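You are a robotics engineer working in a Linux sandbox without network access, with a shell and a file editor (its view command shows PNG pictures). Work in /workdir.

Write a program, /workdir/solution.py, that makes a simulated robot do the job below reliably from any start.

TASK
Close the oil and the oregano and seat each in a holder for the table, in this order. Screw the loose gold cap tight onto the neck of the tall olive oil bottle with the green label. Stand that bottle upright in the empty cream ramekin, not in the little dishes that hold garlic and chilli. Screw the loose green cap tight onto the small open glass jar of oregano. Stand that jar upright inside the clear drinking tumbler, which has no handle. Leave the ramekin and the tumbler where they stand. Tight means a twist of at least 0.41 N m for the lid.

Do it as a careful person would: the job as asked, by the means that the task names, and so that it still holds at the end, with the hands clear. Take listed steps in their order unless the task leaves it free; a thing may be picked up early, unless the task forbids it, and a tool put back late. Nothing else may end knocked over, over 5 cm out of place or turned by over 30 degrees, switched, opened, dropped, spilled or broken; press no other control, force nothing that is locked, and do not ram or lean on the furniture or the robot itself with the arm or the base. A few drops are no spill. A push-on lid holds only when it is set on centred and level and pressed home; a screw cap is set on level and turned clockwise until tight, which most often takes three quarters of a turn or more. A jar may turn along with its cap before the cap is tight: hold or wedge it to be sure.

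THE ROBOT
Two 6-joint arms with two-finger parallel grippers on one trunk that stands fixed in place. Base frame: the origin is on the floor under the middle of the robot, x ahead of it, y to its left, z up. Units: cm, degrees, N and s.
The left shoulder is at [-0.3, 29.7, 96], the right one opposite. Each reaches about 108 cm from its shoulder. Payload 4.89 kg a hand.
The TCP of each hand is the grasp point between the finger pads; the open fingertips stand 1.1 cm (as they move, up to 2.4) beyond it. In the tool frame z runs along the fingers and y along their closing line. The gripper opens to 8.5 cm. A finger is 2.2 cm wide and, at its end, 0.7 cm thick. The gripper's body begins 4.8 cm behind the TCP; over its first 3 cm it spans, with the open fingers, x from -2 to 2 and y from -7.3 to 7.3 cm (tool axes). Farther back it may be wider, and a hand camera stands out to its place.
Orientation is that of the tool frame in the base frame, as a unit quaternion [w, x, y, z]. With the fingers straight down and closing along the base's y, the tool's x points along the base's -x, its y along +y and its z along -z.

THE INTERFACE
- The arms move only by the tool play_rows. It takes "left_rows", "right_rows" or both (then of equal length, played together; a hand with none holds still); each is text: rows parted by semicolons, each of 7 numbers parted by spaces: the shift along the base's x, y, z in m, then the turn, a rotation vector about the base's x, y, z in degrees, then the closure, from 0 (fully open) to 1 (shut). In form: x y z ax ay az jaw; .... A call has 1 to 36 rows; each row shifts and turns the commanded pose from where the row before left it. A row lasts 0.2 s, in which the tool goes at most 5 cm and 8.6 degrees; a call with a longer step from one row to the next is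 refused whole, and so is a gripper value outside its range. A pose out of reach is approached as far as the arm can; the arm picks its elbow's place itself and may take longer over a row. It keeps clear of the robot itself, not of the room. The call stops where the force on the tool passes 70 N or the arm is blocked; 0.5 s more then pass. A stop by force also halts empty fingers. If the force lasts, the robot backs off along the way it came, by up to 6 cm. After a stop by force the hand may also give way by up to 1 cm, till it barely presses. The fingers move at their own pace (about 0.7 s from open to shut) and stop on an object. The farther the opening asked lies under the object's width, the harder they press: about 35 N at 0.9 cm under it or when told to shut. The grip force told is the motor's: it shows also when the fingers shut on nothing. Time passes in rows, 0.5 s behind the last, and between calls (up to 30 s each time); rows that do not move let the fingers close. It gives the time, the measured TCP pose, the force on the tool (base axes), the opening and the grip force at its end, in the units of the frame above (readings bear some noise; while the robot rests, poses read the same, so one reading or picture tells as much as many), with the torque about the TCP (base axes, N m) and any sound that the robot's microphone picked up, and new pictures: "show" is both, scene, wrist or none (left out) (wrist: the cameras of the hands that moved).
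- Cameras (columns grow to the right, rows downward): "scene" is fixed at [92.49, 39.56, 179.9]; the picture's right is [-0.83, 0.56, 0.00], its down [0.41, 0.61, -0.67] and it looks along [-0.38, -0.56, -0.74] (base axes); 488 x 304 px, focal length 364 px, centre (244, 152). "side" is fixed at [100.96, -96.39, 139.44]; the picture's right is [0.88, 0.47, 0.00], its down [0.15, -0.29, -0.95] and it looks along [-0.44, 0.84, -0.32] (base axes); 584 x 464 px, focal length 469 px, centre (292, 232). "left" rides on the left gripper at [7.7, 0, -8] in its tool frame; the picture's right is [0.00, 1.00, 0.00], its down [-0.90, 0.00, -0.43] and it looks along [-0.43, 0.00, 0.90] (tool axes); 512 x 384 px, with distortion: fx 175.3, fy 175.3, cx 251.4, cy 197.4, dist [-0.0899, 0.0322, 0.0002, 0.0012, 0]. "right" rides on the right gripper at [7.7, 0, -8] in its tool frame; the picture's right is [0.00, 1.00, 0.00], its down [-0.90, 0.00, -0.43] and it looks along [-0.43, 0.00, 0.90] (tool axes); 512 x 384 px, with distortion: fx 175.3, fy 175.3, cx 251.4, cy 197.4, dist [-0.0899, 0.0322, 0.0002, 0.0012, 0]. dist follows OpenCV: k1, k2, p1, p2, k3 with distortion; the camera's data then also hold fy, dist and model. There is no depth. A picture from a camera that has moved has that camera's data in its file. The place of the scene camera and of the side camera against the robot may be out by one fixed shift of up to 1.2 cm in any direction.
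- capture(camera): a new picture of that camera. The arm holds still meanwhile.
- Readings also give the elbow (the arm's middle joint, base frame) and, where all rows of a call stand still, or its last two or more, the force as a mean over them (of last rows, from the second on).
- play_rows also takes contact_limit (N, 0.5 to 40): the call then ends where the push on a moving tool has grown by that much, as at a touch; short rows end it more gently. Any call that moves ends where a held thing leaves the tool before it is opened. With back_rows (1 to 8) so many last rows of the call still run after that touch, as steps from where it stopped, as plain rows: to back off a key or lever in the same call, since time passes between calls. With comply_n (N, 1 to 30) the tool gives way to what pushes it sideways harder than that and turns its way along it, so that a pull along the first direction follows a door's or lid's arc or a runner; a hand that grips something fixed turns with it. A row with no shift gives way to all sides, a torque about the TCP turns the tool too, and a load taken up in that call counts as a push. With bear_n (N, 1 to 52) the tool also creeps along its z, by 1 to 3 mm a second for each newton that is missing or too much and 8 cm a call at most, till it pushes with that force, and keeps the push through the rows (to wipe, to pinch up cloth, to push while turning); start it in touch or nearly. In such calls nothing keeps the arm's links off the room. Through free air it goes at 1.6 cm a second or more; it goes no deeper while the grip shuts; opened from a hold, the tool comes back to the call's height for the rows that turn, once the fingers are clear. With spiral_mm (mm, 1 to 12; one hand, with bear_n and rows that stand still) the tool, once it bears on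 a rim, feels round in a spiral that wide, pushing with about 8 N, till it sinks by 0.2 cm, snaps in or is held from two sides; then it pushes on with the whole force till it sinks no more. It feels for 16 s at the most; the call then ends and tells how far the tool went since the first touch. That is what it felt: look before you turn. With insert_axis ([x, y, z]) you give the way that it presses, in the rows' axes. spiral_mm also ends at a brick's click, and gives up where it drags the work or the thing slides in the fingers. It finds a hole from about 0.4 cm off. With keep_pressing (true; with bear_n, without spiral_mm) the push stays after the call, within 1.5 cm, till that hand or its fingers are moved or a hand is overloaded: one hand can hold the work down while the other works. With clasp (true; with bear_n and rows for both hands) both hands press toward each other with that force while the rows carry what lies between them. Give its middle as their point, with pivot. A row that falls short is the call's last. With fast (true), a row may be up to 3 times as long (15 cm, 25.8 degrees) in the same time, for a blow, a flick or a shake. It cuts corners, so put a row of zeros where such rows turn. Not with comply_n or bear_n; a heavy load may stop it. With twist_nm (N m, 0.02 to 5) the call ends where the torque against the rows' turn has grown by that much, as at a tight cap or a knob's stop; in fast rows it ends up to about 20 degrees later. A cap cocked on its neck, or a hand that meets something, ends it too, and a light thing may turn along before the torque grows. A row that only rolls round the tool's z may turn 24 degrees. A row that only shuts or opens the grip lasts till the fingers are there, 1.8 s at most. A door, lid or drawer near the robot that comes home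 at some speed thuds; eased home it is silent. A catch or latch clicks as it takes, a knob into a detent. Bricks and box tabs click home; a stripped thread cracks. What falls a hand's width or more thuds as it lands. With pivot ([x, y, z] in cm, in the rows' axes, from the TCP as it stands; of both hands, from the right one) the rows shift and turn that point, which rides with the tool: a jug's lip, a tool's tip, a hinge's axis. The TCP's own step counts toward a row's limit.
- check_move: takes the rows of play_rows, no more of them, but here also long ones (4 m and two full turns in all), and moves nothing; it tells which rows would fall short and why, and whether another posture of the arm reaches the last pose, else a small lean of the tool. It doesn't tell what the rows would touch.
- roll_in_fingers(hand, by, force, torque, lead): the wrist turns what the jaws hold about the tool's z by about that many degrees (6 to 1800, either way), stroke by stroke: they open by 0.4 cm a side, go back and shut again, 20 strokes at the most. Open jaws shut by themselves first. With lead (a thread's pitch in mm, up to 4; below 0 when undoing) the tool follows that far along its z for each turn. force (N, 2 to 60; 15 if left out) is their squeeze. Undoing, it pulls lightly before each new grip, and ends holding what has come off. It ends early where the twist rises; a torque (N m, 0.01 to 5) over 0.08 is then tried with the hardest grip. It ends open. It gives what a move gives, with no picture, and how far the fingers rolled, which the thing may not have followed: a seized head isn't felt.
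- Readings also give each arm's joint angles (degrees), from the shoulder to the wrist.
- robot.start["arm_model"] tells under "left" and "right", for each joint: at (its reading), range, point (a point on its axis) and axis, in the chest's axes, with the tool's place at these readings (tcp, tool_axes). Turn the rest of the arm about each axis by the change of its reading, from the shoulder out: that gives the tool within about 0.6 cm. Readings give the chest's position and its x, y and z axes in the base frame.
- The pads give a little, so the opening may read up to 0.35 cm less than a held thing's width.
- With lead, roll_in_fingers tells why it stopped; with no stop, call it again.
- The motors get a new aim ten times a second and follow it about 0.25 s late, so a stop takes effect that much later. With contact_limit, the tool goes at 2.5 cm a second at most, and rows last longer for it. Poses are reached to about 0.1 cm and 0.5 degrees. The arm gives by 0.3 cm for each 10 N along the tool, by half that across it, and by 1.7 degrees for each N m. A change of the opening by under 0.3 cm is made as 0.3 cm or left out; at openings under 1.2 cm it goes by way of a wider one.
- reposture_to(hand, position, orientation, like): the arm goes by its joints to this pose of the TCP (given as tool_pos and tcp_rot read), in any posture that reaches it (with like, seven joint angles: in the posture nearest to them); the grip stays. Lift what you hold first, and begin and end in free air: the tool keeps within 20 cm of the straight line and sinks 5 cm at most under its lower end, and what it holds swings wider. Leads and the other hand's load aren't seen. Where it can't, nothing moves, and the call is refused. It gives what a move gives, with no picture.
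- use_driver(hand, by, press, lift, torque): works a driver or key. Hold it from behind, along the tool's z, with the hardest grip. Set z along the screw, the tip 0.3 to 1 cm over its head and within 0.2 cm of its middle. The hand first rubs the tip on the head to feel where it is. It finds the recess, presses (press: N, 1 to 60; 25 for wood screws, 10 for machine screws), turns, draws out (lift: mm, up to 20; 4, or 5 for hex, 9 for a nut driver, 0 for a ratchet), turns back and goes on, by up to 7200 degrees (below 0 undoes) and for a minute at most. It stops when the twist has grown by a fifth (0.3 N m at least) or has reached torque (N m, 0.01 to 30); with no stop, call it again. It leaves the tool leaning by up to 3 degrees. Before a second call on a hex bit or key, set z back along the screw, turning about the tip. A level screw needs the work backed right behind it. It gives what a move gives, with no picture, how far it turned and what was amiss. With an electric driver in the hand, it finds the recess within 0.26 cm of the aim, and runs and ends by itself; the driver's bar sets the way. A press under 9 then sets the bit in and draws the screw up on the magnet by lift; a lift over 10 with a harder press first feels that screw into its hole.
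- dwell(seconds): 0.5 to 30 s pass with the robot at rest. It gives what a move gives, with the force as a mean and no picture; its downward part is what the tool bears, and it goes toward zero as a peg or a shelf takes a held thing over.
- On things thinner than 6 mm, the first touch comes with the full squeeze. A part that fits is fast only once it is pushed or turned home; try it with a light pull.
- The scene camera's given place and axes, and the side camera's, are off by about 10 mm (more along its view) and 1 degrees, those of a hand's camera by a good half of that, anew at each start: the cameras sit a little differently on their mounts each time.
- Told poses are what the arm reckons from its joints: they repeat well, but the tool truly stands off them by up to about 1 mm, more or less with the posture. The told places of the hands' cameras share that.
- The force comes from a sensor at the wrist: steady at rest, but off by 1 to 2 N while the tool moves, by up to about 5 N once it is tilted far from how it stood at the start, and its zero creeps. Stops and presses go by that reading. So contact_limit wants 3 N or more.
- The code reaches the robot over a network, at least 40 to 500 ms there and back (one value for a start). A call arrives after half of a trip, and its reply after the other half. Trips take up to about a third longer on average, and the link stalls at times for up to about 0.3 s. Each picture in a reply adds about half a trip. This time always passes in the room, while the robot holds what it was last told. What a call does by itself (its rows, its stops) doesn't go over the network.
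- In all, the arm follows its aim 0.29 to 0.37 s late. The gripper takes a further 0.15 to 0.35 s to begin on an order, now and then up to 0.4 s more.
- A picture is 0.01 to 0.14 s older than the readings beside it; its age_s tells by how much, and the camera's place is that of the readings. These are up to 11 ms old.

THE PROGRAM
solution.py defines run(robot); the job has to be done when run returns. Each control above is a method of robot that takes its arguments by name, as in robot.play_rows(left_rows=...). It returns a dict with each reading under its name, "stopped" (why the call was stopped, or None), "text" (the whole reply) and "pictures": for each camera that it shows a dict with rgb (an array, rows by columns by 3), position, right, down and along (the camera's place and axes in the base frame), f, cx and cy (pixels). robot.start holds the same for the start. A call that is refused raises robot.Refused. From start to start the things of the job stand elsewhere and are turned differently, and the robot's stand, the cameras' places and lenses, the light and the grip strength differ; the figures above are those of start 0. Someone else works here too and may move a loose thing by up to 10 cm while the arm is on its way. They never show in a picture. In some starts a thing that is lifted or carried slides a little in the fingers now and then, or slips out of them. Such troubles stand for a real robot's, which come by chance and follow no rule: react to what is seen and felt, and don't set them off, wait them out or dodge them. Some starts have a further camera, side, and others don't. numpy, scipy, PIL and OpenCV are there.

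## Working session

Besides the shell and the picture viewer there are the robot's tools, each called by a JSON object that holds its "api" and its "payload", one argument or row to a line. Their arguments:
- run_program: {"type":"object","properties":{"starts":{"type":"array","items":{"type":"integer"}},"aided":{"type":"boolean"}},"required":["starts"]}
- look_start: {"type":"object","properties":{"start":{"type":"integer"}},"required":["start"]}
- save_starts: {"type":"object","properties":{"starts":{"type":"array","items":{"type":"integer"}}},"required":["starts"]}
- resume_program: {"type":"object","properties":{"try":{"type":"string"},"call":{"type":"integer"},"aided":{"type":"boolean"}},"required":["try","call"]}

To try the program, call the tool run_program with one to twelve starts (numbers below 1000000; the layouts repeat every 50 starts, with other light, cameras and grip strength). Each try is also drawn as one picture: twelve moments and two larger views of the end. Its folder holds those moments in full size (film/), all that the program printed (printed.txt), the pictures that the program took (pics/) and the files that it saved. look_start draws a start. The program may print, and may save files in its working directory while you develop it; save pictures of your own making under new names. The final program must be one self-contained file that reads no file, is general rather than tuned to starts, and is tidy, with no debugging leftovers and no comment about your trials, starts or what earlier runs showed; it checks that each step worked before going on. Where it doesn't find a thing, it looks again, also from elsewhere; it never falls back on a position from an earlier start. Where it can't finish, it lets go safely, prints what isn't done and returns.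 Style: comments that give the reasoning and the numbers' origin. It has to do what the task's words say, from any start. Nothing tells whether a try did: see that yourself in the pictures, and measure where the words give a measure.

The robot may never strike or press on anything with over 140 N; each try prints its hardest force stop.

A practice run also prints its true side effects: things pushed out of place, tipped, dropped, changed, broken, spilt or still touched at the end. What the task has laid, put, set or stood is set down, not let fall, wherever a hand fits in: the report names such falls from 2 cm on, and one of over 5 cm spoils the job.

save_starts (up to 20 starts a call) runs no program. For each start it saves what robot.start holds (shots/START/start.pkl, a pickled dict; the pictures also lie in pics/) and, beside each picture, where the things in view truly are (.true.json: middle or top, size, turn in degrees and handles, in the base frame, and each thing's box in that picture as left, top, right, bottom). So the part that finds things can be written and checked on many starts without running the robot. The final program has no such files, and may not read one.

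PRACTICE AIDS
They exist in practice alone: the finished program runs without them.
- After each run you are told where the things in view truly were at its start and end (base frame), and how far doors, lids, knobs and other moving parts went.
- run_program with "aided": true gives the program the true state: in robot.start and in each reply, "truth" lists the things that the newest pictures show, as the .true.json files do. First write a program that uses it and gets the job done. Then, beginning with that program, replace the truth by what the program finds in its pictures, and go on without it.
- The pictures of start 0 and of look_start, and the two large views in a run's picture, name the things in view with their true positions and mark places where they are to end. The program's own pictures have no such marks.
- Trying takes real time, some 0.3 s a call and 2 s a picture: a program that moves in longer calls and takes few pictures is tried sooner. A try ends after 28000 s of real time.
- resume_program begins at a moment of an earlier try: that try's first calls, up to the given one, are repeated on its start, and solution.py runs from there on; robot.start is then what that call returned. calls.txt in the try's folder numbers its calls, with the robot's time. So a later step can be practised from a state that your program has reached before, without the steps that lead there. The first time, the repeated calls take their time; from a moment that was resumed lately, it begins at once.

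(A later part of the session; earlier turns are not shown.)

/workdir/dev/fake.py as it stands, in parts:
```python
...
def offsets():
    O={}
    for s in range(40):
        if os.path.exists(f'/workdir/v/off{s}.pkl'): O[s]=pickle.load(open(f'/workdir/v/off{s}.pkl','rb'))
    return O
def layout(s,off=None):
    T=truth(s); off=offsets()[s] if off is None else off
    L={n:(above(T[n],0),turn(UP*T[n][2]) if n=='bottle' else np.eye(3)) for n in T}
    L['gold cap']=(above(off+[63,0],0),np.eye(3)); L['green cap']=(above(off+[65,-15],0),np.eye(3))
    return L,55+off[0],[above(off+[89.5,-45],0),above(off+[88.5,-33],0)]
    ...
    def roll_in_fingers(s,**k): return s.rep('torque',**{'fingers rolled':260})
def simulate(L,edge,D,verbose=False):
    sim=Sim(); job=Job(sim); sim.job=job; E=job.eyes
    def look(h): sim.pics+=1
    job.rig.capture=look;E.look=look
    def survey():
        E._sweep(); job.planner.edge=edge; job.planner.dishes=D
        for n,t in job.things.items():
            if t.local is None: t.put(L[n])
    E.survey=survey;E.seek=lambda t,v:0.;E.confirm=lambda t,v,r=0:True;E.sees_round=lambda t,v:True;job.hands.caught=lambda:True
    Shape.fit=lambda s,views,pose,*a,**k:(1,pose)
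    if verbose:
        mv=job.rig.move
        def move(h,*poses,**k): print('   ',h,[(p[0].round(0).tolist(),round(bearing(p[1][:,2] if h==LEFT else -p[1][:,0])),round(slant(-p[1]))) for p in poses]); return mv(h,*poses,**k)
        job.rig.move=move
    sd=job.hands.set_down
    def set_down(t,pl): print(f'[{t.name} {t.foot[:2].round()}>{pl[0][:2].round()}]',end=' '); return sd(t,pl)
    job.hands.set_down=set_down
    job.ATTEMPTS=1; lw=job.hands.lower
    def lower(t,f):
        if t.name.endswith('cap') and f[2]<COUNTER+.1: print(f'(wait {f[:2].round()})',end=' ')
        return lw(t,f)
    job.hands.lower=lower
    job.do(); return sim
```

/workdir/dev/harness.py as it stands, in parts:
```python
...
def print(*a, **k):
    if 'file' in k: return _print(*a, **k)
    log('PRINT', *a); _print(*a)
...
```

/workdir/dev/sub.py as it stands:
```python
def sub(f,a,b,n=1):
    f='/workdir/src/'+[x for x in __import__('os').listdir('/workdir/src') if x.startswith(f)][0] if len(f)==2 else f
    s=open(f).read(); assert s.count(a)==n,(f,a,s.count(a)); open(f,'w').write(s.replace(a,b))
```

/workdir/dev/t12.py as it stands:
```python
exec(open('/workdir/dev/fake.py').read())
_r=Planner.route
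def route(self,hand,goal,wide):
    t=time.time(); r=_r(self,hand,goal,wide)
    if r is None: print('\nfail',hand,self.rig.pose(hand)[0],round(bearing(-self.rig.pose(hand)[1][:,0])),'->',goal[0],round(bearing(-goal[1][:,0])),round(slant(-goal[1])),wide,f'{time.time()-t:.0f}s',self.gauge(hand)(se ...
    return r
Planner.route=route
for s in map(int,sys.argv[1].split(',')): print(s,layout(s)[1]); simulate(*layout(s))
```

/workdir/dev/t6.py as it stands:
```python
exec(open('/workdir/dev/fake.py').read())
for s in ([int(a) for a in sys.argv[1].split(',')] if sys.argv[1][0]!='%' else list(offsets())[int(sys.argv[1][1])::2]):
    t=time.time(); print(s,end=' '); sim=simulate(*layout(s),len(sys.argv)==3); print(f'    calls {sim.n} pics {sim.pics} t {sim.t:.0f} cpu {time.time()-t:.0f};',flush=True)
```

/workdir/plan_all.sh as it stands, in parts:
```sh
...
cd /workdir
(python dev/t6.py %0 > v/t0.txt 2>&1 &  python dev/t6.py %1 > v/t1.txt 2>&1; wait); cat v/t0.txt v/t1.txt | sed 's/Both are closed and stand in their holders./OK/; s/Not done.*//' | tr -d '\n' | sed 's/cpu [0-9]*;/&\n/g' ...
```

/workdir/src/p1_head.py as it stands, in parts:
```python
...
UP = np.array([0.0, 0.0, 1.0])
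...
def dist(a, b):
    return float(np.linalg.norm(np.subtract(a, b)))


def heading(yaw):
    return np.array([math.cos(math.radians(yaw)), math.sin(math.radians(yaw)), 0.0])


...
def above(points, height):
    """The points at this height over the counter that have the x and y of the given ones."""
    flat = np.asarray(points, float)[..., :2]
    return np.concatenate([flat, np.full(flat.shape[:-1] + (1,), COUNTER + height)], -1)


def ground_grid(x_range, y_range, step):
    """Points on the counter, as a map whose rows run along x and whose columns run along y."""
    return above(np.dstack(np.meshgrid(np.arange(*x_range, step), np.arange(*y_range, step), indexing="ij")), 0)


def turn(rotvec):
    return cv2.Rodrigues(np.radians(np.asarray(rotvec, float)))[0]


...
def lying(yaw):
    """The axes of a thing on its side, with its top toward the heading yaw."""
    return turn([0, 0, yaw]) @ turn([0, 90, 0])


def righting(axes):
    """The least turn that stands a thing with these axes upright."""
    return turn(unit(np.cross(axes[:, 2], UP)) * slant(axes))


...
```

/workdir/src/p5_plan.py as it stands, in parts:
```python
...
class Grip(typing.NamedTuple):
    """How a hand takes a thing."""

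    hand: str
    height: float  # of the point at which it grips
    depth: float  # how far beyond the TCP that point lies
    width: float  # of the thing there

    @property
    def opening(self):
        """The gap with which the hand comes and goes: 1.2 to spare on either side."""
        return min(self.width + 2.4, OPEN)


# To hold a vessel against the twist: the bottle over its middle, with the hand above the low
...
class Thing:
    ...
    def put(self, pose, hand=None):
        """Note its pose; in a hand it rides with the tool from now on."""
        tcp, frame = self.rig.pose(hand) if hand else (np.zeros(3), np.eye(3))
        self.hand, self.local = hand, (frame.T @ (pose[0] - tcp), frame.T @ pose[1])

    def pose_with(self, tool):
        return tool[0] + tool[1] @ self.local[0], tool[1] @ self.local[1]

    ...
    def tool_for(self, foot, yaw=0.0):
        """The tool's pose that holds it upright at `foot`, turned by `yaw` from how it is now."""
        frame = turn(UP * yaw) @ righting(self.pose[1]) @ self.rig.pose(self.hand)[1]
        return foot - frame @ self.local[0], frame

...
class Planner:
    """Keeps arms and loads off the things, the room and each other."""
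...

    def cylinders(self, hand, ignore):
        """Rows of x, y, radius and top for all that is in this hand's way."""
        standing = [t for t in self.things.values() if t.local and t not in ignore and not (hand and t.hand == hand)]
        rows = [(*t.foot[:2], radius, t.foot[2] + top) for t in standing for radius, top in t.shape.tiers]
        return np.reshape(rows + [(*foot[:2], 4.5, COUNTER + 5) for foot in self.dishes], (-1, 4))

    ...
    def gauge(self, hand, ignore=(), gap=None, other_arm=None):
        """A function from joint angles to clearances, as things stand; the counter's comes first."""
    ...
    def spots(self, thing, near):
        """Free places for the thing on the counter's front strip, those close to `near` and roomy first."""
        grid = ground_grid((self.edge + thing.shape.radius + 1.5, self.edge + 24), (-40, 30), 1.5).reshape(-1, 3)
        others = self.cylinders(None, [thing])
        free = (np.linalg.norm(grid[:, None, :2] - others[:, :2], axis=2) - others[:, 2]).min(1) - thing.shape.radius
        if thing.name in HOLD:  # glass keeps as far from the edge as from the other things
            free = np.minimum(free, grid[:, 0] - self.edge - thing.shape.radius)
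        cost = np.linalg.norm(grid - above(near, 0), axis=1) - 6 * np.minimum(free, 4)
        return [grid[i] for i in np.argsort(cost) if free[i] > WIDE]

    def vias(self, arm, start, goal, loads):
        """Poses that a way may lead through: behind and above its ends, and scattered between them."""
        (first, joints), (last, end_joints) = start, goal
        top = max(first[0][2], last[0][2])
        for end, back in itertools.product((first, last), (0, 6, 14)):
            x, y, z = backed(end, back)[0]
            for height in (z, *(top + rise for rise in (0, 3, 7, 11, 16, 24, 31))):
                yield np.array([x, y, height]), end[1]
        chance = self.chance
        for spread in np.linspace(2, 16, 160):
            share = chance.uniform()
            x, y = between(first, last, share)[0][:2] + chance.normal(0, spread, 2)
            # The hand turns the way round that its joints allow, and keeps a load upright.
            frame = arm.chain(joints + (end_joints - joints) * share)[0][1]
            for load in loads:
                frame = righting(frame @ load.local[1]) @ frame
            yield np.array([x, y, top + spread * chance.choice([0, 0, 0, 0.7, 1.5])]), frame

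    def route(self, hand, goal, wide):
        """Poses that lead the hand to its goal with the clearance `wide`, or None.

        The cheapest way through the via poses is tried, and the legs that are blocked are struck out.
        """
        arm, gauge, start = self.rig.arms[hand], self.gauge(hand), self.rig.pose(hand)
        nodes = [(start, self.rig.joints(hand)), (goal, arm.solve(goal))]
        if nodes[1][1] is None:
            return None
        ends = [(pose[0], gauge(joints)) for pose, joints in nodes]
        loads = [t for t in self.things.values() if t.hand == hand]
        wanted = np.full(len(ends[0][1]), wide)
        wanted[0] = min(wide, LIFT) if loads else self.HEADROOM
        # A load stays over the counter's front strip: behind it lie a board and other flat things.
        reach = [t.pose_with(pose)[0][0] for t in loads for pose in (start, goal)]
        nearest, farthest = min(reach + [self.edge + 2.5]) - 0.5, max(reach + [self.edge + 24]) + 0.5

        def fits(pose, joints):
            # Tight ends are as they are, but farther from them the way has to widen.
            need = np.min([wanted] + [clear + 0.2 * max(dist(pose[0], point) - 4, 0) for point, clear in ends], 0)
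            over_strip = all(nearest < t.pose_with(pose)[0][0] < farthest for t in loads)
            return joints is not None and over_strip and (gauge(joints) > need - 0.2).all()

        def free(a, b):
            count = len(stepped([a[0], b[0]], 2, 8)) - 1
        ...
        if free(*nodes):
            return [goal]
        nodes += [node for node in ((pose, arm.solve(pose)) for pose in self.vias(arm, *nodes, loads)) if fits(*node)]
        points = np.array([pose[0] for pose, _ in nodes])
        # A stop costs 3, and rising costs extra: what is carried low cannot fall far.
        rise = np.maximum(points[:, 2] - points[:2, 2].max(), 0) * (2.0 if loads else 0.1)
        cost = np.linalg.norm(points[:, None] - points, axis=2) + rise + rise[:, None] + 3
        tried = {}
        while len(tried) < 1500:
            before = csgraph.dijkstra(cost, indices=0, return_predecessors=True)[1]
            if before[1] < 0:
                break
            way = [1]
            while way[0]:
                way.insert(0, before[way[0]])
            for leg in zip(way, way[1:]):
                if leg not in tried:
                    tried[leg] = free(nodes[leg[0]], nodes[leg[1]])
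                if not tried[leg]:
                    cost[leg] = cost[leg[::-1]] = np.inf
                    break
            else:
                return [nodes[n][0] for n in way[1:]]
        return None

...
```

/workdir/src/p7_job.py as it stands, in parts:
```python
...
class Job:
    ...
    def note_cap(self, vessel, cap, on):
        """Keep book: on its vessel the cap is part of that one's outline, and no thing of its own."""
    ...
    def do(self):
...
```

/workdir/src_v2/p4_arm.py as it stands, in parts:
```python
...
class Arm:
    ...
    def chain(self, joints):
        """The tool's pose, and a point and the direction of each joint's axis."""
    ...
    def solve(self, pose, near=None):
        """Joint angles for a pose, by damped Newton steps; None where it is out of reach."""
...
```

```bash
cd /workdir && python - <<'E'
exec(open('/workdir/dev/sub.py').read())
sub('p5','''            frame = arm.chain(joints + (end_joints - joints) * share)[0][1]
            for load in loads:
                frame = righting(frame @ load.local[1]) @ frame
''','''            frame = turn(UP * chance.normal(0, 3 * spread)) @ arm.chain(joints + (end_joints - joints) * share)[0][1]
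            for load in loads:
                frame = righting(frame @ load.local[1]) @ frame
                ahead = (frame @ load.local[0])[0]
                x = np.clip(x + ahead, *self.strip) - ahead
''')
sub('p5','''    def cylinders(self, hand, ignore):''','''    @property
    def strip(self):
        """The x between which loads are carried and set down: behind that lie a board and other flat things."""
        return self.edge + 2.5, self.edge + 24

    def cylinders(self, hand, ignore):''')
sub('p5','''        # A load stays over the counter's front strip: behind it lie a board and other flat things.
        reach = [t.pose_with(pose)[0][0] for t in loads for pose in (start, goal)]
        nearest, farthest = min(reach + [self.edge + 2.5]) - 0.5, max(reach + [self.edge + 24]) + 0.5
''','''        reach = [t.pose_with(pose)[0][0] for t in loads for pose in (start, goal)] + list(self.strip)
        nearest, farthest = min(reach) - 0.5, max(reach) + 0.5
''')
sub('p5','ground_grid((self.edge + thing.shape.radius + 1.5, self.edge + 24), (-40, 30), 1.5)','ground_grid((self.edge + thing.shape.radius + 1.5, self.strip[1]), (-40, 30), 1.5)')
E
time python dev/t12.py 12,21 | cut -c1-150
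```

```text
12 65.0
[bottle [77.  2.]>[ 73. -16.]] 
fail right [72.7   9.9  95.07] 18 -> [ 72.44 -26.73  95.07] 48 12 1.5 4s 0.9 {'bottle': [73.0, -16.0], 'tumbler': [87.0, -26.0], 'ramekin': [75.0, 45.

fail right [72.7   9.9  95.07] 18 -> [ 72.44 -26.73  95.07] 48 12 0.75 4s 0.9 {'bottle': [73.0, -16.0], 'tumbler': [87.0, -26.0], 'ramekin': [75.0, 45

fail right [72.7   9.9  95.07] 18 -> [ 72.67 -26.81  95.07] 93 12 1.5 4s 0.9 {'bottle': [73.0, -16.0], 'tumbler': [87.0, -26.0], 'ramekin': [75.0, 45.

fail right [72.7   9.9  95.07] 18 -> [ 72.67 -26.81  95.07] 93 12 0.75 4s 0.9 {'bottle': [73.0, -16.0], 'tumbler': [87.0, -26.0], 'ramekin': [75.0, 45

fail right [72.7   9.9  95.07] 18 -> [ 72.88 -26.71  95.07] 138 12 1.5 4s 0.9 {'bottle': [73.0, -16.0], 'tumbler': [87.0, -26.0], 'ramekin': [75.0, 45

fail right [72.7   9.9  95.07] 18 -> [ 72.88 -26.71  95.07] 138 12 0.75 4s 0.9 {'bottle': [73.0, -16.0], 'tumbler': [87.0, -26.0], 'ramekin': [75.0, 4

fail right [72.7   9.9  95.07] 18 -> [ 76.94 -26.73  95.07] 48 12 1.5 4s 0.9 {'bottle': [73.0, -16.0], 'tumbler': [87.0, -26.0], 'ramekin': [75.0, 45.

fail right [72.7   9.9  95.07] 18 -> [ 76.94 -26.73  95.07] 48 12 0.75 4s 0.9 {'bottle': [73.0, -16.0], 'tumbler': [87.0, -26.0], 'ramekin': [75.0, 45

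fail right [72.7   9.9  95.07] 18 -> [ 67.89 -26.67  95.07] 33 12 1.5 4s 0.9 {'bottle': [73.0, -16.0], 'tumbler': [87.0, -26.0], 'ramekin': [75.0, 45.

fail right [72.7   9.9  95.07] 18 -> [ 67.89 -26.67  95.07] 33 12 0.75 4s 0.9 {'bottle': [73.0, -16.0], 'tumbler': [87.0, -26.0], 'ramekin': [75.0, 45

fail right [72.7   9.9  95.07] 18 -> [ 68.08 -26.8   95.07] 78 12 1.5 4s 0.9 {'bottle': [73.0, -16.0], 'tumbler': [87.0, -26.0], 'ramekin': [75.0, 45.

fail right [72.7   9.9  95.07] 18 -> [ 68.08 -26.8   95.07] 78 12 0.75 4s 0.9 {'bottle': [73.0, -16.0], 'tumbler': [87.0, -26.0], 'ramekin': [75.0, 45
Trouble in screwing the gold cap onto the bottle: there is no free way for the right hand.
(wait [73. 10.]) Not done: screwing the gold cap onto the bottle; standing the bottle in the ramekin; screwing the green cap onto the jar; standing th
21 65.0
[bottle [87. 16.]>[ 73. -16.]] 
fail right [72.7   9.9  95.07] 18 -> [ 72.44 -26.73  95.07] 48 12 1.5 4s 0.9 {'bottle': [73.0, -16.0], 'tumbler': [87.0, -25.0], 'ramekin': [80.0, 30.

fail right [72.7   9.9  95.07] 18 -> [ 72.44 -26.73  95.07] 48 12 0.75 4s 0.9 {'bottle': [73.0, -16.0], 'tumbler': [87.0, -25.0], 'ramekin': [80.0, 30

fail right [72.7   9.9  95.07] 18 -> [ 72.67 -26.81  95.07] 93 12 1.5 4s 0.9 {'bottle': [73.0, -16.0], 'tumbler': [87.0, -25.0], 'ramekin': [80.0, 30.

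fail right [72.7   9.9  95.07] 18 -> [ 72.67 -26.81  95.07] 93 12 0.75 4s 0.9 {'bottle': [73.0, -16.0], 'tumbler': [87.0, -25.0], 'ramekin': [80.0, 30

fail right [72.7   9.9  95.07] 18 -> [ 72.88 -26.71  95.07] 138 12 1.5 4s 0.9 {'bottle': [73.0, -16.0], 'tumbler': [87.0, -25.0], 'ramekin': [80.0, 30

fail right [72.7   9.9  95.07] 18 -> [ 72.88 -26.71  95.07] 138 12 0.75 4s 0.9 {'bottle': [73.0, -16.0], 'tumbler': [87.0, -25.0], 'ramekin': [80.0, 3

fail right [72.7   9.9  95.07] 18 -> [ 76.94 -26.73  95.07] 48 12 1.5 4s 0.9 {'bottle': [73.0, -16.0], 'tumbler': [87.0, -25.0], 'ramekin': [80.0, 30.

fail right [72.7   9.9  95.07] 18 -> [ 76.94 -26.73  95.07] 48 12 0.75 4s 0.9 {'bottle': [73.0, -16.0], 'tumbler': [87.0, -25.0], 'ramekin': [80.0, 30

fail right [72.7   9.9  95.07] 18 -> [ 67.89 -26.67  95.07] 33 12 1.5 4s 0.9 {'bottle': [73.0, -16.0], 'tumbler': [87.0, -25.0], 'ramekin': [80.0, 30.

fail right [72.7   9.9  95.07] 18 -> [ 67.89 -26.67  95.07] 33 12 0.75 4s 0.9 {'bottle': [73.0, -16.0], 'tumbler': [87.0, -25.0], 'ramekin': [80.0, 30

fail right [72.7   9.9  95.07] 18 -> [ 68.08 -26.8   95.07] 78 12 1.5 4s 0.9 {'bottle': [73.0, -16.0], 'tumbler': [87.0, -25.0], 'ramekin': [80.0, 30.

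fail right [72.7   9.9  95.07] 18 -> [ 68.08 -26.8   95.07] 78 12 0.75 4s 0.9 {'bottle': [73.0, -16.0], 'tumbler': [87.0, -25.0], 'ramekin': [80.0, 30
Trouble in screwing the gold cap onto the bottle: there is no free way for the right hand.
(wait [73. 10.]) Not done: screwing the gold cap onto the bottle; standing the bottle in the ramekin; screwing the green cap onto the jar; standing th
real	2m24.047s
user	2m22.483s
sys	0m0.112s
```

```bash
cd /workdir && cat > dev/u5.py <<'E'
exec(open('/workdir/dev/fake.py').read())
_r=Planner.route
def route(self,hand,goal,wide):
    r=_r(self,hand,goal,wide)
    if r is None:
        cap=self.things['gold cap']; g=self.gauge(hand); arm=self.rig.arms[hand]
        for y in (-8,-16,-22):
            for x in (67,82,85,88):
                for z in (1,6,20,30):
                    row=[]
                    for yaw in range(-150,151,30):
                        j=arm.solve(cap.tool_for(above([x,y],z),yaw))
                        row.append('   -  ' if j is None else f'{g(j)[1:].min():4.1f}/{g(j)[1:].argmin():<1x}')
                    print(y,x,z,*row)
        print(self.cylinders(hand,[])); sys.exit()
    return r
Planner.route=route
simulate(*layout(12))
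E
python dev/u5.py
```

```text
[bottle [77.  2.]>[ 73. -16.]] -8 67 1  1.2/3  2.8/3  3.4/3  3.3/3  3.5/3  1.9/3  0.4/3  0.1/3 -3.4/3 -5.5/3 -0.7/3
-8 67 6  1.2/3  2.8/3  3.4/3  3.3/3  3.4/3  1.9/3  0.4/3  0.2/3 -3.4/3 -5.5/3 -0.3/3
-8 67 20  2.8/2  3.8/3  4.6/3  4.7/3  4.0/3  3.3/3  2.7/3  2.7/4 -0.4/4 -1.5/4  2.4/4
-8 67 30    -      -    3.3/2  4.9/2  6.0/2  6.4/4  6.3/2  5.6/2  4.3/2  2.2/2    -  
-8 82 1 -2.2/4 -3.2/4 -4.4/4 -3.3/4 -2.3/4 -2.1/3 -5.2/3 -4.1/4 -5.4/4 -2.8/4 -0.6/4
-8 82 6    -   -1.3/4 -1.7/4 -2.1/4 -1.7/4 -2.1/3 -5.2/3 -2.0/4 -1.1/4  0.3/4    -  
-8 82 20    -      -      -    1.4/2  3.5/2  0.7/4 -1.5/4  2.2/4    -      -      -  
-8 82 30    -      -      -      -      -      -      -      -      -      -      -  
-8 85 1    -      -   -3.0/4 -3.9/4 -5.1/4 -3.9/4 -4.0/4 -5.4/4 -2.9/4 -0.2/4    -  
-8 85 6    -      -   -2.0/4 -2.2/4 -3.2/4 -3.1/4 -2.8/4 -2.2/4 -0.6/4    -      -  
-8 85 20    -      -      -      -    1.2/2  0.9/4  0.5/4    -      -      -      -  
-8 85 30    -      -      -      -      -      -      -      -      -      -      -  
-8 88 1    -      -   -2.9/4 -2.6/4 -4.9/4 -3.9/4 -4.1/4 -2.8/4 -0.0/4    -      -  
-8 88 6    -      -      -   -1.5/4 -3.2/4 -3.1/4 -2.8/4 -1.4/4    -      -      -  
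-8 88 20    -      -      -      -      -      -      -      -      -      -      -  
-8 88 30    -      -      -      -      -      -      -      -      -      -      -  
-16 67 1 -3.5/3 -3.4/3 -1.8/3 -0.3/3 -0.5/3 -0.4/3 -0.6/3 -2.1/3 -3.6/3 -3.8/3 -4.9/3
-16 67 6 -3.4/3 -3.4/3 -1.8/3 -0.3/3 -0.5/3 -0.5/3 -0.6/3 -2.1/3 -3.6/3 -3.5/3 -4.9/3
-16 67 20 -0.8/4 -0.8/4 -0.3/3  0.2/3  0.8/3  0.8/3  0.0/3 -0.4/3 -0.9/4 -0.6/4 -0.1/4
-16 67 30  2.3/2  2.9/4  3.0/4  3.3/4  3.6/4  3.6/4  3.2/4  3.0/4  2.9/4  3.3/4  2.1/2
-16 82 1 -3.3/4 -3.5/4 -2.9/4 -3.5/4 -4.6/3 -3.8/3 -1.6/3 -1.3/3 -0.9/5 -1.1/4 -1.6/4
-16 82 6  0.6/4 -0.2/4 -1.4/3 -1.6/3 -4.6/3 -3.8/3 -1.4/3 -1.3/3  0.2/3  1.4/4  1.5/4
-16 82 20    -      -    1.0/4  1.3/4 -1.2/4 -0.7/4  1.1/4  1.2/4  1.4/2    -      -  
-16 82 30    -      -      -      -      -    1.5/2    -      -      -      -      -  
-16 85 1 -0.6/4 -2.2/4 -3.6/4 -3.9/4 -4.4/4 -3.4/3 -1.1/4 -0.9/5 -0.9/5  0.3/5  0.7/5
-16 85 6    -    0.3/4 -1.3/4 -2.4/4 -4.4/3 -3.5/3 -0.6/4  0.6/4  1.7/4  2.2/2    -  
-16 85 20    -      -      -    2.1/2 -1.2/4 -0.5/4  3.7/2  1.9/2    -      -      -  
-16 85 30    -      -      -      -      -      -      -      -      -      -      -  
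-16 88 1    -    0.3/4 -2.2/4 -4.6/4 -5.9/4 -3.5/4 -1.3/4 -0.9/5 -0.9/5  0.4/2    -  
-16 88 6    -      -   -0.5/4 -2.6/4 -3.3/4 -2.8/4 -0.8/4  1.3/4  2.4/2    -      -  
-16 88 20    -      -      -      -    0.8/4  1.5/4  1.4/2    -      -      -      -  
-16 88 30    -      -      -      -      -      -      -      -      -      -      -  
-22 67 1 -5.5/3 -2.3/3 -1.3/3 -0.4/3  1.3/3  2.0/3  1.8/3  2.0/3  0.7/3 -0.9/3 -1.3/3
-22 67 6 -5.5/3 -1.8/3 -1.3/3 -0.4/3  1.2/3  1.9/3  1.8/3  2.0/3  0.7/3 -0.9/3 -1.3/3
-22 67 20 -1.5/4  1.4/4  1.1/4  1.6/3  2.2/3  3.0/3  3.2/3  2.7/3  2.0/3  1.5/3  1.2/4
-22 67 30  3.7/2  4.8/2  5.0/4  5.1/4  5.1/4  5.8/4  5.9/4  5.5/4  5.0/4  4.5/2  1.4/2
-22 82 1 -2.5/5 -4.2/4 -3.4/4 -5.7/3 -3.0/3 -1.2/5 -2.5/5 -2.6/5 -1.4/5 -0.9/5 -1.5/5
-22 82 6 -0.9/5 -0.5/4 -1.0/4 -5.8/3 -3.0/3 -0.3/5 -0.9/5 -0.7/5  0.3/5  0.9/5  0.2/5
-22 82 20    -      -    2.2/4 -1.5/4 -0.1/4  2.9/4  2.9/3  3.5/3  2.6/2    -      -  
-22 82 30    -      -      -      -    2.5/2  2.9/2  2.0/2    -      -      -      -  
-22 85 1 -3.0/5 -2.9/4 -4.1/4 -2.9/3 -2.9/3 -4.0/5 -4.4/5 -3.2/5 -1.6/5 -2.7/5 -4.1/5
-22 85 6 -2.0/5 -1.3/5 -1.6/4 -2.9/3 -2.9/3 -1.9/5 -1.9/5 -1.5/5 -0.9/5 -1.2/5 -1.7/5
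-22 85 20    -      -    0.5/2 -0.0/4 -0.0/4  4.8/4  4.4/2  2.9/2    -      -      -  
-22 85 30    -      -      -      -      -      -      -      -      -      -      -  
-22 88 1    -   -1.1/5 -2.6/4 -3.0/5 -4.4/5 -4.4/5 -2.9/5 -1.7/5 -3.3/5 -4.6/5    -  
-22 88 6    -   -1.1/5 -1.4/5 -2.1/5 -2.1/5 -1.9/5 -1.4/5 -1.1/5 -1.7/5    -      -  
-22 88 20    -      -      -    1.2/2  1.7/4  3.5/2  2.7/2    -      -      -      -  
-22 88 30    -      -      -      -      -      -      -      -      -      -      -  
[[ 73.4  -16.     3.9  113.4 ]
 [ 73.4  -16.     1.5  120.2 ]
 [ 86.8  -26.4    4.   100.6 ]
 [ 74.6   44.9    4.5   96.  ]
 [ 75.    -5.     1.95  93.2 ]
 [ 86.8    0.     2.15 101.4 ]
 [ 99.5  -35.     4.5   96.4 ]
 [ 98.5  -23.     4.5   96.4 ]]
```

```bash
cd /workdir && python - <<'E'
exec(open('/workdir/dev/sub.py').read())
sub('p5','''top + spread * chance.choice([0, 0, 0, 0.7, 1.5])])''','''top + chance.choice([0, 0, 0, 4, 9, 16, 24, 31])])''')
sub('p5','chance.normal(0, 3 * spread)','chance.normal(0, 2 * spread)')
sub('p5','np.linspace(2, 16, 160)','np.linspace(2, 16, 200)')
E
time python dev/t12.py 12,21 | cut -c1-150; python dev/t6.py 12 v | cut -c1-200 | head -30
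```

```text
12 65.0
[bottle [77.  2.]>[ 73. -16.]] 
fail right [72.7   9.9  95.07] 18 -> [ 72.44 -26.73  95.07] 48 12 1.5 4s 0.9 {'bottle': [73.0, -16.0], 'tumbler': [87.0, -26.0], 'ramekin': [75.0, 45.

fail right [72.7   9.9  95.07] 18 -> [ 72.44 -26.73  95.07] 48 12 0.75 4s 0.9 {'bottle': [73.0, -16.0], 'tumbler': [87.0, -26.0], 'ramekin': [75.0, 45

fail right [72.7   9.9  95.07] 18 -> [ 72.67 -26.81  95.07] 93 12 1.5 4s 0.9 {'bottle': [73.0, -16.0], 'tumbler': [87.0, -26.0], 'ramekin': [75.0, 45.

fail right [72.7   9.9  95.07] 18 -> [ 72.67 -26.81  95.07] 93 12 0.75 4s 0.9 {'bottle': [73.0, -16.0], 'tumbler': [87.0, -26.0], 'ramekin': [75.0, 45

fail right [72.7   9.9  95.07] 18 -> [ 72.88 -26.71  95.07] 138 12 1.5 4s 0.9 {'bottle': [73.0, -16.0], 'tumbler': [87.0, -26.0], 'ramekin': [75.0, 45

fail right [72.7   9.9  95.07] 18 -> [ 72.88 -26.71  95.07] 138 12 0.75 4s 0.9 {'bottle': [73.0, -16.0], 'tumbler': [87.0, -26.0], 'ramekin': [75.0, 4

fail right [72.7   9.9  95.07] 18 -> [ 76.94 -26.73  95.07] 48 12 1.5 4s 0.9 {'bottle': [73.0, -16.0], 'tumbler': [87.0, -26.0], 'ramekin': [75.0, 45.

fail right [72.7   9.9  95.07] 18 -> [ 76.94 -26.73  95.07] 48 12 0.75 4s 0.9 {'bottle': [73.0, -16.0], 'tumbler': [87.0, -26.0], 'ramekin': [75.0, 45

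fail right [72.7   9.9  95.07] 18 -> [ 67.89 -26.67  95.07] 33 12 1.5 4s 0.9 {'bottle': [73.0, -16.0], 'tumbler': [87.0, -26.0], 'ramekin': [75.0, 45.

fail right [72.7   9.9  95.07] 18 -> [ 67.89 -26.67  95.07] 33 12 0.75 5s 0.9 {'bottle': [73.0, -16.0], 'tumbler': [87.0, -26.0], 'ramekin': [75.0, 45

fail right [72.7   9.9  95.07] 18 -> [ 68.08 -26.8   95.07] 78 12 1.5 4s 0.9 {'bottle': [73.0, -16.0], 'tumbler': [87.0, -26.0], 'ramekin': [75.0, 45.

fail right [72.7   9.9  95.07] 18 -> [ 68.08 -26.8   95.07] 78 12 0.75 4s 0.9 {'bottle': [73.0, -16.0], 'tumbler': [87.0, -26.0], 'ramekin': [75.0, 45
Trouble in screwing the gold cap onto the bottle: there is no free way for the right hand.
(wait [73. 10.]) Not done: screwing the gold cap onto the bottle; standing the bottle in the ramekin; screwing the green cap onto the jar; standing th
21 65.0
[bottle [87. 16.]>[ 73. -16.]] 
fail right [72.7   9.9  95.07] 18 -> [ 72.44 -26.73  95.07] 48 12 1.5 4s 0.9 {'bottle': [73.0, -16.0], 'tumbler': [87.0, -25.0], 'ramekin': [80.0, 30.

fail right [72.7   9.9  95.07] 18 -> [ 72.44 -26.73  95.07] 48 12 0.75 4s 0.9 {'bottle': [73.0, -16.0], 'tumbler': [87.0, -25.0], 'ramekin': [80.0, 30

fail right [72.7   9.9  95.07] 18 -> [ 72.67 -26.81  95.07] 93 12 1.5 4s 0.9 {'bottle': [73.0, -16.0], 'tumbler': [87.0, -25.0], 'ramekin': [80.0, 30.

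fail right [72.7   9.9  95.07] 18 -> [ 72.67 -26.81  95.07] 93 12 0.75 4s 0.9 {'bottle': [73.0, -16.0], 'tumbler': [87.0, -25.0], 'ramekin': [80.0, 30

fail right [72.7   9.9  95.07] 18 -> [ 72.88 -26.71  95.07] 138 12 1.5 4s 0.9 {'bottle': [73.0, -16.0], 'tumbler': [87.0, -25.0], 'ramekin': [80.0, 30

fail right [72.7   9.9  95.07] 18 -> [ 72.88 -26.71  95.07] 138 12 0.75 4s 0.9 {'bottle': [73.0, -16.0], 'tumbler': [87.0, -25.0], 'ramekin': [80.0, 3

fail right [72.7   9.9  95.07] 18 -> [ 76.94 -26.73  95.07] 48 12 1.5 4s 0.9 {'bottle': [73.0, -16.0], 'tumbler': [87.0, -25.0], 'ramekin': [80.0, 30.

fail right [72.7   9.9  95.07] 18 -> [ 76.94 -26.73  95.07] 48 12 0.75 4s 0.9 {'bottle': [73.0, -16.0], 'tumbler': [87.0, -25.0], 'ramekin': [80.0, 30

fail right [72.7   9.9  95.07] 18 -> [ 67.89 -26.67  95.07] 33 12 1.5 4s 0.9 {'bottle': [73.0, -16.0], 'tumbler': [87.0, -25.0], 'ramekin': [80.0, 30.

fail right [72.7   9.9  95.07] 18 -> [ 67.89 -26.67  95.07] 33 12 0.75 4s 0.9 {'bottle': [73.0, -16.0], 'tumbler': [87.0, -25.0], 'ramekin': [80.0, 30

fail right [72.7   9.9  95.07] 18 -> [ 68.08 -26.8   95.07] 78 12 1.5 4s 0.9 {'bottle': [73.0, -16.0], 'tumbler': [87.0, -25.0], 'ramekin': [80.0, 30.

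fail right [72.7   9.9  95.07] 18 -> [ 68.08 -26.8   95.07] 78 12 0.75 4s 0.9 {'bottle': [73.0, -16.0], 'tumbler': [87.0, -25.0], 'ramekin': [80.0, 30
Trouble in screwing the gold cap onto the bottle: there is no free way for the right hand.
(wait [73. 10.]) Not done: screwing the gold cap onto the bottle; standing the bottle in the ramekin; screwing the green cap onto the jar; standing th
12     left [([69.0, 13.0, 109.0], -54, 75)]
    left [([64.0, -1.0, 109.0], 16, 75)]
    left [([69.0, 6.0, 108.0], -25, 86)]
[bottle [77.  2.]>[ 73. -16.]]     left [([77.0, 2.0, 108.0], -25, 86)]
    left [([68.0, 2.0, 108.0], 1, 86), ([68.0, -10.0, 108.0], -26, 86), ([73.0, -16.0, 108.0], -31, 86)]
    left [([73.0, -16.0, 107.0], -31, 86), ([66.0, -11.0, 108.0], -31, 86)]
    left [([52.0, 42.0, 132.0], 15, 65)]
    right [([69.0, 10.0, 106.0], 3, 15)]
    right [([72.0, 7.0, 106.0], 73, 15)]
    right [([71.0, 9.0, 103.0], 18, 12)]
    right [([73.0, 10.0, 95.0], 18, 12)]
Trouble in screwing the gold cap onto the bottle: there is no free way for the right hand.
(wait [73. 10.])     right [([73.0, 10.0, 94.0], 18, 12), ([71.0, 9.0, 103.0], 18, 12)]
    right [([46.0, -36.0, 126.0], 0, 0)]
Not done: screwing the gold cap onto the bottle; standing the bottle in the ramekin; screwing the green cap onto the jar; standing the jar in the tumbler
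    calls 32 pics 18 t 89 cpu 72;
real	2m32.836s
user	2m30.524s
sys	0m0.051s
```

```bash
cd /workdir && cat > dev/u5.py <<'E'
exec(open('/workdir/dev/fake.py').read())
src=open('/workdir/src/p5_plan.py').read().replace("< 1500","< 9000").replace("""        return None

    def travel""","""        print('none',len(nodes),len(tried),sum(tried.values()))
        return None

    def travel""").replace("                return [nodes[n][0] for n in way[1:]]","                print('found',len(nodes),len(tried),sum(tried.values()),points[way].round().tolist());return [nodes[n][0] for n in way[1:]]")
exec(src)
t=time.time();simulate(*layout(12));print(time.time()-t)
E
python dev/u5.py
```

```text
[bottle [77.  2.]>[ 73. -16.]] found 154 131 10 [[77.0, 2.0, 108.0], [68.0, 2.0, 108.0], [68.0, -10.0, 108.0], [73.0, -16.0, 108.0]]
found 130 2952 72 [[73.0, 10.0, 95.0], [68.0, 9.0, 95.0], [67.0, -20.0, 126.0], [72.0, -27.0, 95.0]]
(wait [ 73. -26.]) found 98 46 5 [[72.0, -27.0, 95.0], [71.0, -23.0, 125.0], [73.0, -16.0, 125.0]]
[bottle [ 73. -16.]>[75. 29.]] found 182 147 10 [[73.0, -16.0, 108.0], [67.0, -8.0, 108.0], [67.0, -6.0, 108.0], [75.0, 29.0, 108.0]]
[jar [87.  0.]>[84. -8.]] (wait [ 70. -15.]) found 135 14 3 [[70.0, -15.0, 95.0], [80.0, -15.0, 106.0], [83.0, -9.0, 106.0]]
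found 71 15 6 [[83.0, -9.0, 107.0], [86.0, -10.0, 107.0], [84.0, -8.0, 106.0]]
Both are closed and stand in their holders.
41.47852659225464
```

```bash
cd /workdir && sed -i 's/while len(tried) < 1500:/while len(tried) < 6000:/' src/p5_plan.py && python - <<'E'
exec(open('/workdir/dev/sub.py').read())
sub('/workdir/dev/fake.py','def simulate(L,edge,D,verbose=False):','def simulate(L,edge,D,verbose=False,prep=None):')
sub('/workdir/dev/fake.py','    job.do(); return sim','    if prep: prep(job)\n    job.do(); return sim')
E
cat > dev/u6.py <<'E'
exec(open('/workdir/dev/fake.py').read())
for seed in range(int(sys.argv[1]),int(sys.argv[2])):
    rng=np.random.default_rng(seed); s=rng.choice(list(offsets())); L,edge,D=layout(s)
    while 1:
        yaw=rng.uniform(-180,180); mid=above(L['tumbler'][0]*.5+L['jar'][0]*.5+rng.normal(0,9,3),2.15)
        pts=[mid+heading(yaw)*d for d in (-4,0,4)]
        if edge+3<mid[0]<edge+26 and min(dist(p[:2],L['tumbler'][0][:2]) for p in pts)>6.1 and min(dist(p[:2],d[:2]) for p in pts for d in D)>7: break
    def prep(job):
        (b,gc,r),(j,c,t)=job.sets
        b.put((above(L['ramekin'][0],.8),np.eye(3))); r.put(L['ramekin']); b.tight=j.tight=True; b.loose=r.loose=False
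        job.note_cap(b,gc,True); job.note_cap(j,c,True); j.put((mid-5.2*heading(yaw),lying(yaw)))
    t=time.time(); print(seed,s,f'edge {edge:.0f} tumbler',L['tumbler'][0][:2].round(),'jar',mid[:2].round(),round(yaw),f"gap {min(dist(p[:2],L['tumbler'][0][:2]) for p in pts)-6.1:.0f}",end=' ')
    sim=simulate(L,edge,D,len(sys.argv)>3,prep); print(f'cpu {time.time()-t:.0f};',flush=True)
E
(python dev/u6.py 0 25 > v/t0.txt 2>&1 & python dev/u6.py 25 50 > v/t1.txt 2>&1; wait); cat v/t0.txt v/t1.txt | sed 's/Both are closed and stand in their holders./OK/; s/Not done.*//; s/Trouble in standing the jar in the tumbler//' | tr -d '\n' | sed 's/cpu [0-9]*;/&\n/g' | cut -c1-200
```

```text
0 32 edge 60 tumbler [ 65. -20.] jar [ 81. -24.] -83 gap 9 [jar [ 80. -19.]>[ 80. -19.]] OKcpu 7;
1 11 edge 60 tumbler [ 81. -23.] jar [77. -7.] -28 gap 8 [jar [73. -5.]>[73. -6.]] OKcpu 4;
2 32 edge 60 tumbler [ 65. -20.] jar [ 72. -47.] -73 gap 17 [jar [ 70. -42.]>[ 70. -40.]] OKcpu 1;
3 30 edge 60 tumbler [ 71. -21.] jar [ 86. -25.] -95 gap 9 : there is no free way for the right hand.cpu 1;
4 24 edge 65 tumbler [ 87. -12.] jar [77.  2.] 104 gap 7 : there is no free way for the right hand.cpu 1;
5 22 edge 60 tumbler [ 68. -16.] jar [ 76. -24.] 180 gap 2 [jar [ 81. -24.]>[ 80. -24.]] OKcpu 3;
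6 10 edge 55 tumbler [ 63. -45.] jar [ 70. -20.] -61 gap 18 [jar [ 67. -15.]>[ 68. -14.]] OKcpu 1;
7 37 edge 60 tumbler [ 81. -10.] jar [80.  8.] 134 gap 10 [jar [83.  5.]>[83.  5.]] : the right hand was stopped: out of reach.[jar [83.  5.]>[83.  5.]] cpu 1;
8 24 edge 65 tumbler [ 87. -12.] jar [ 79. -22.] 175 gap 5 [jar [ 84. -22.]>[ 84. -22.]] OKcpu 1;
9 10 edge 55 tumbler [ 63. -45.] jar [ 68. -31.] 150 gap 9 [jar [ 72. -34.]>[ 72. -34.]] OKcpu 1;
10 26 edge 55 tumbler [ 63. -40.] jar [ 68. -24.] -131 gap 7 [jar [ 71. -20.]>[ 71. -19.]] OKcpu 2;
11 3 edge 60 tumbler [ 64. -31.] jar [ 84. -15.] 0 gap 16 : there is no free way for the right hand.cpu 0;
12 17 edge 55 tumbler [ 61. -37.] jar [ 78. -21.] 161 gap 16 [jar [ 82. -23.]>[ 78. -22.]] OKcpu 1;
13 35 edge 55 tumbler [ 76. -28.] jar [ 79. -18.] 175 gap 4 [jar [ 84. -18.]>[ 78. -18.]] OKcpu 2;
14 3 edge 60 tumbler [ 64. -31.] jar [73. -6.] 17 gap 18 : there is no free way for the right hand.cpu 0;
15 37 edge 60 tumbler [ 81. -10.] jar [ 66. -12.] 114 gap 8 [jar [ 68. -17.]>[ 68. -18.]] OKcpu 1;
16 12 edge 65 tumbler [ 87. -26.] jar [70. -4.] -80 gap 18 [jar [69.  1.]>[72.  0.]] OKcpu 1;
17 24 edge 65 tumbler [ 87. -12.] jar [ 86. -30.] -122 gap 8 [jar [ 89. -25.]>[ 88. -25.]] OKcpu 2;
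18 35 edge 55 tumbler [ 76. -28.] jar [72. -9.] 23 gap 13 : there is no free way for the right hand.cpu 0;
19 17 edge 55 tumbler [ 61. -37.] jar [ 75. -33.] 153 gap 6 [jar [ 79. -35.]>[ 78. -36.]] OKcpu 1;
20 35 edge 55 tumbler [ 76. -28.] jar [ 67. -23.] -154 gap 3 [jar [ 71. -20.]>[ 71. -19.]] OKcpu 1;
21 7 edge 60 tumbler [ 80. -44.] jar [64. -1.] 38 gap 39 [jar [60. -4.]>[67. -4.]] OKcpu 2;
22 26 edge 55 tumbler [ 63. -40.] jar [ 69. -20.] 176 gap 14 [jar [ 74. -20.]>[ 74. -20.]] OKcpu 1;
23 0 edge 55 tumbler [ 78. -51.] jar [ 78. -36.] -11 gap 9 : there is no free way for the right hand.cpu 0;
24 9 edge 55 tumbler [ 79. -38.] jar [ 74. -25.] 25 gap 8 [jar [ 69. -27.]>[ 69. -28.]] OKcpu 3;
25 12 edge 65 tumbler [ 87. -26.] jar [ 82. -34.] -180 gap 1 [jar [ 87. -34.]>[ 87. -37.]] OKcpu 1;
26 32 edge 60 tumbler [ 65. -20.] jar [ 86. -11.] -96 gap 15 [jar [86. -6.]>[83. -6.]] OKcpu 1;
27 0 edge 55 tumbler [ 78. -51.] jar [ 74. -21.] 104 gap 21 [jar [ 75. -26.]>[ 75. -26.]] OKcpu 1;
28 21 edge 65 tumbler [ 87. -25.] jar [ 69. -17.] 85 gap 12 [jar [ 68. -22.]>[ 72. -22.]] OKcpu 1;
29 37 edge 60 tumbler [ 81. -10.] jar [82. -4.] -173 gap 0 : there is no free way for the right hand.cpu 1;
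30 2 edge 65 tumbler [ 77. -27.] jar [ 72. -22.] 33 gap 0 : there is no free way for the right hand.cpu 0;
31 14 edge 60 tumbler [ 80. -28.] jar [ 83. -37.] 6 gap 3 : there is no free way for the right hand.cpu 0;
32 35 edge 55 tumbler [ 76. -28.] jar [75. -9.] 26 gap 12 [jar [ 70. -11.]>[ 69. -12.]] OKcpu 9;
33 35 edge 55 tumbler [ 76. -28.] jar [ 80. -14.] 25 gap 6 : there is no free way for the right hand.cpu 0;
34 1 edge 55 tumbler [ 72. -34.] jar [ 74. -24.] 167 gap 5 [jar [ 79. -25.]>[ 78. -25.]] OKcpu 1;
35 2 edge 65 tumbler [ 77. -27.] jar [ 83. -19.] -15 gap 3 : there is no free way for the right hand.cpu 0;
36 9 edge 55 tumbler [ 79. -38.] jar [ 66. -16.] -37 gap 16 [jar [ 62. -13.]>[ 62. -13.]] OKcpu 2;
37 3 edge 60 tumbler [ 64. -31.] jar [ 81. -20.] 74 gap 12 [jar [ 80. -25.]>[ 80. -25.]] OKcpu 2;
38 5 edge 55 tumbler [ 77. -33.] jar [ 80. -15.] -166 gap 12 [jar [ 85. -14.]>[ 78. -13.]] OKcpu 1;
39 39 edge 65 tumbler [ 71. -42.] jar [ 81. -18.] 105 gap 16 [jar [ 82. -23.]>[ 82. -24.]] OKcpu 1;
40 14 edge 60 tumbler [ 80. -28.] jar [ 75. -16.] 70 gap 4 [jar [ 74. -21.]>[ 73. -20.]] OKcpu 16;
41 21 edge 65 tumbler [ 87. -25.] jar [84. -9.] 96 gap 6 : there is no free way for the right hand.cpu 1;
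42 2 edge 65 tumbler [ 77. -27.] jar [ 79. -17.] -22 gap 4 : there is no free way for the right hand.cpu 0;
43 12 edge 65 tumbler [ 87. -26.] jar [ 82. -21.] -164 gap 0 : there is no free way for the right hand.cpu 1;
44 22 edge 60 tumbler [ 68. -16.] jar [76. -2.] -87 gap 7 [jar [76.  3.]>[76.  2.]] OKcpu 2;
45 37 edge 60 tumbler [ 81. -10.] jar [80.  4.] 10 gap 8 : there is no free way for the right hand.cpu 0;
46 12 edge 65 tumbler [ 87. -26.] jar [84. -7.] -152 gap 13 [jar [89. -4.]>[88. -4.]] OKcpu 2;
47 2 edge 65 tumbler [ 77. -27.] jar [ 72. -20.] -115 gap 1 : there is no free way for the right hand.cpu 1;
48 3 edge 60 tumbler [ 64. -31.] jar [75.  2.] 34 gap 25 [jar [70. -1.]>[71. -1.]] OKcpu 10;
49 1 edge 55 tumbler [ 72. -34.] jar [ 63. -43.] -175 gap 3 [jar [ 68. -43.]>[ 63. -40.]] OKcpu 1;
```

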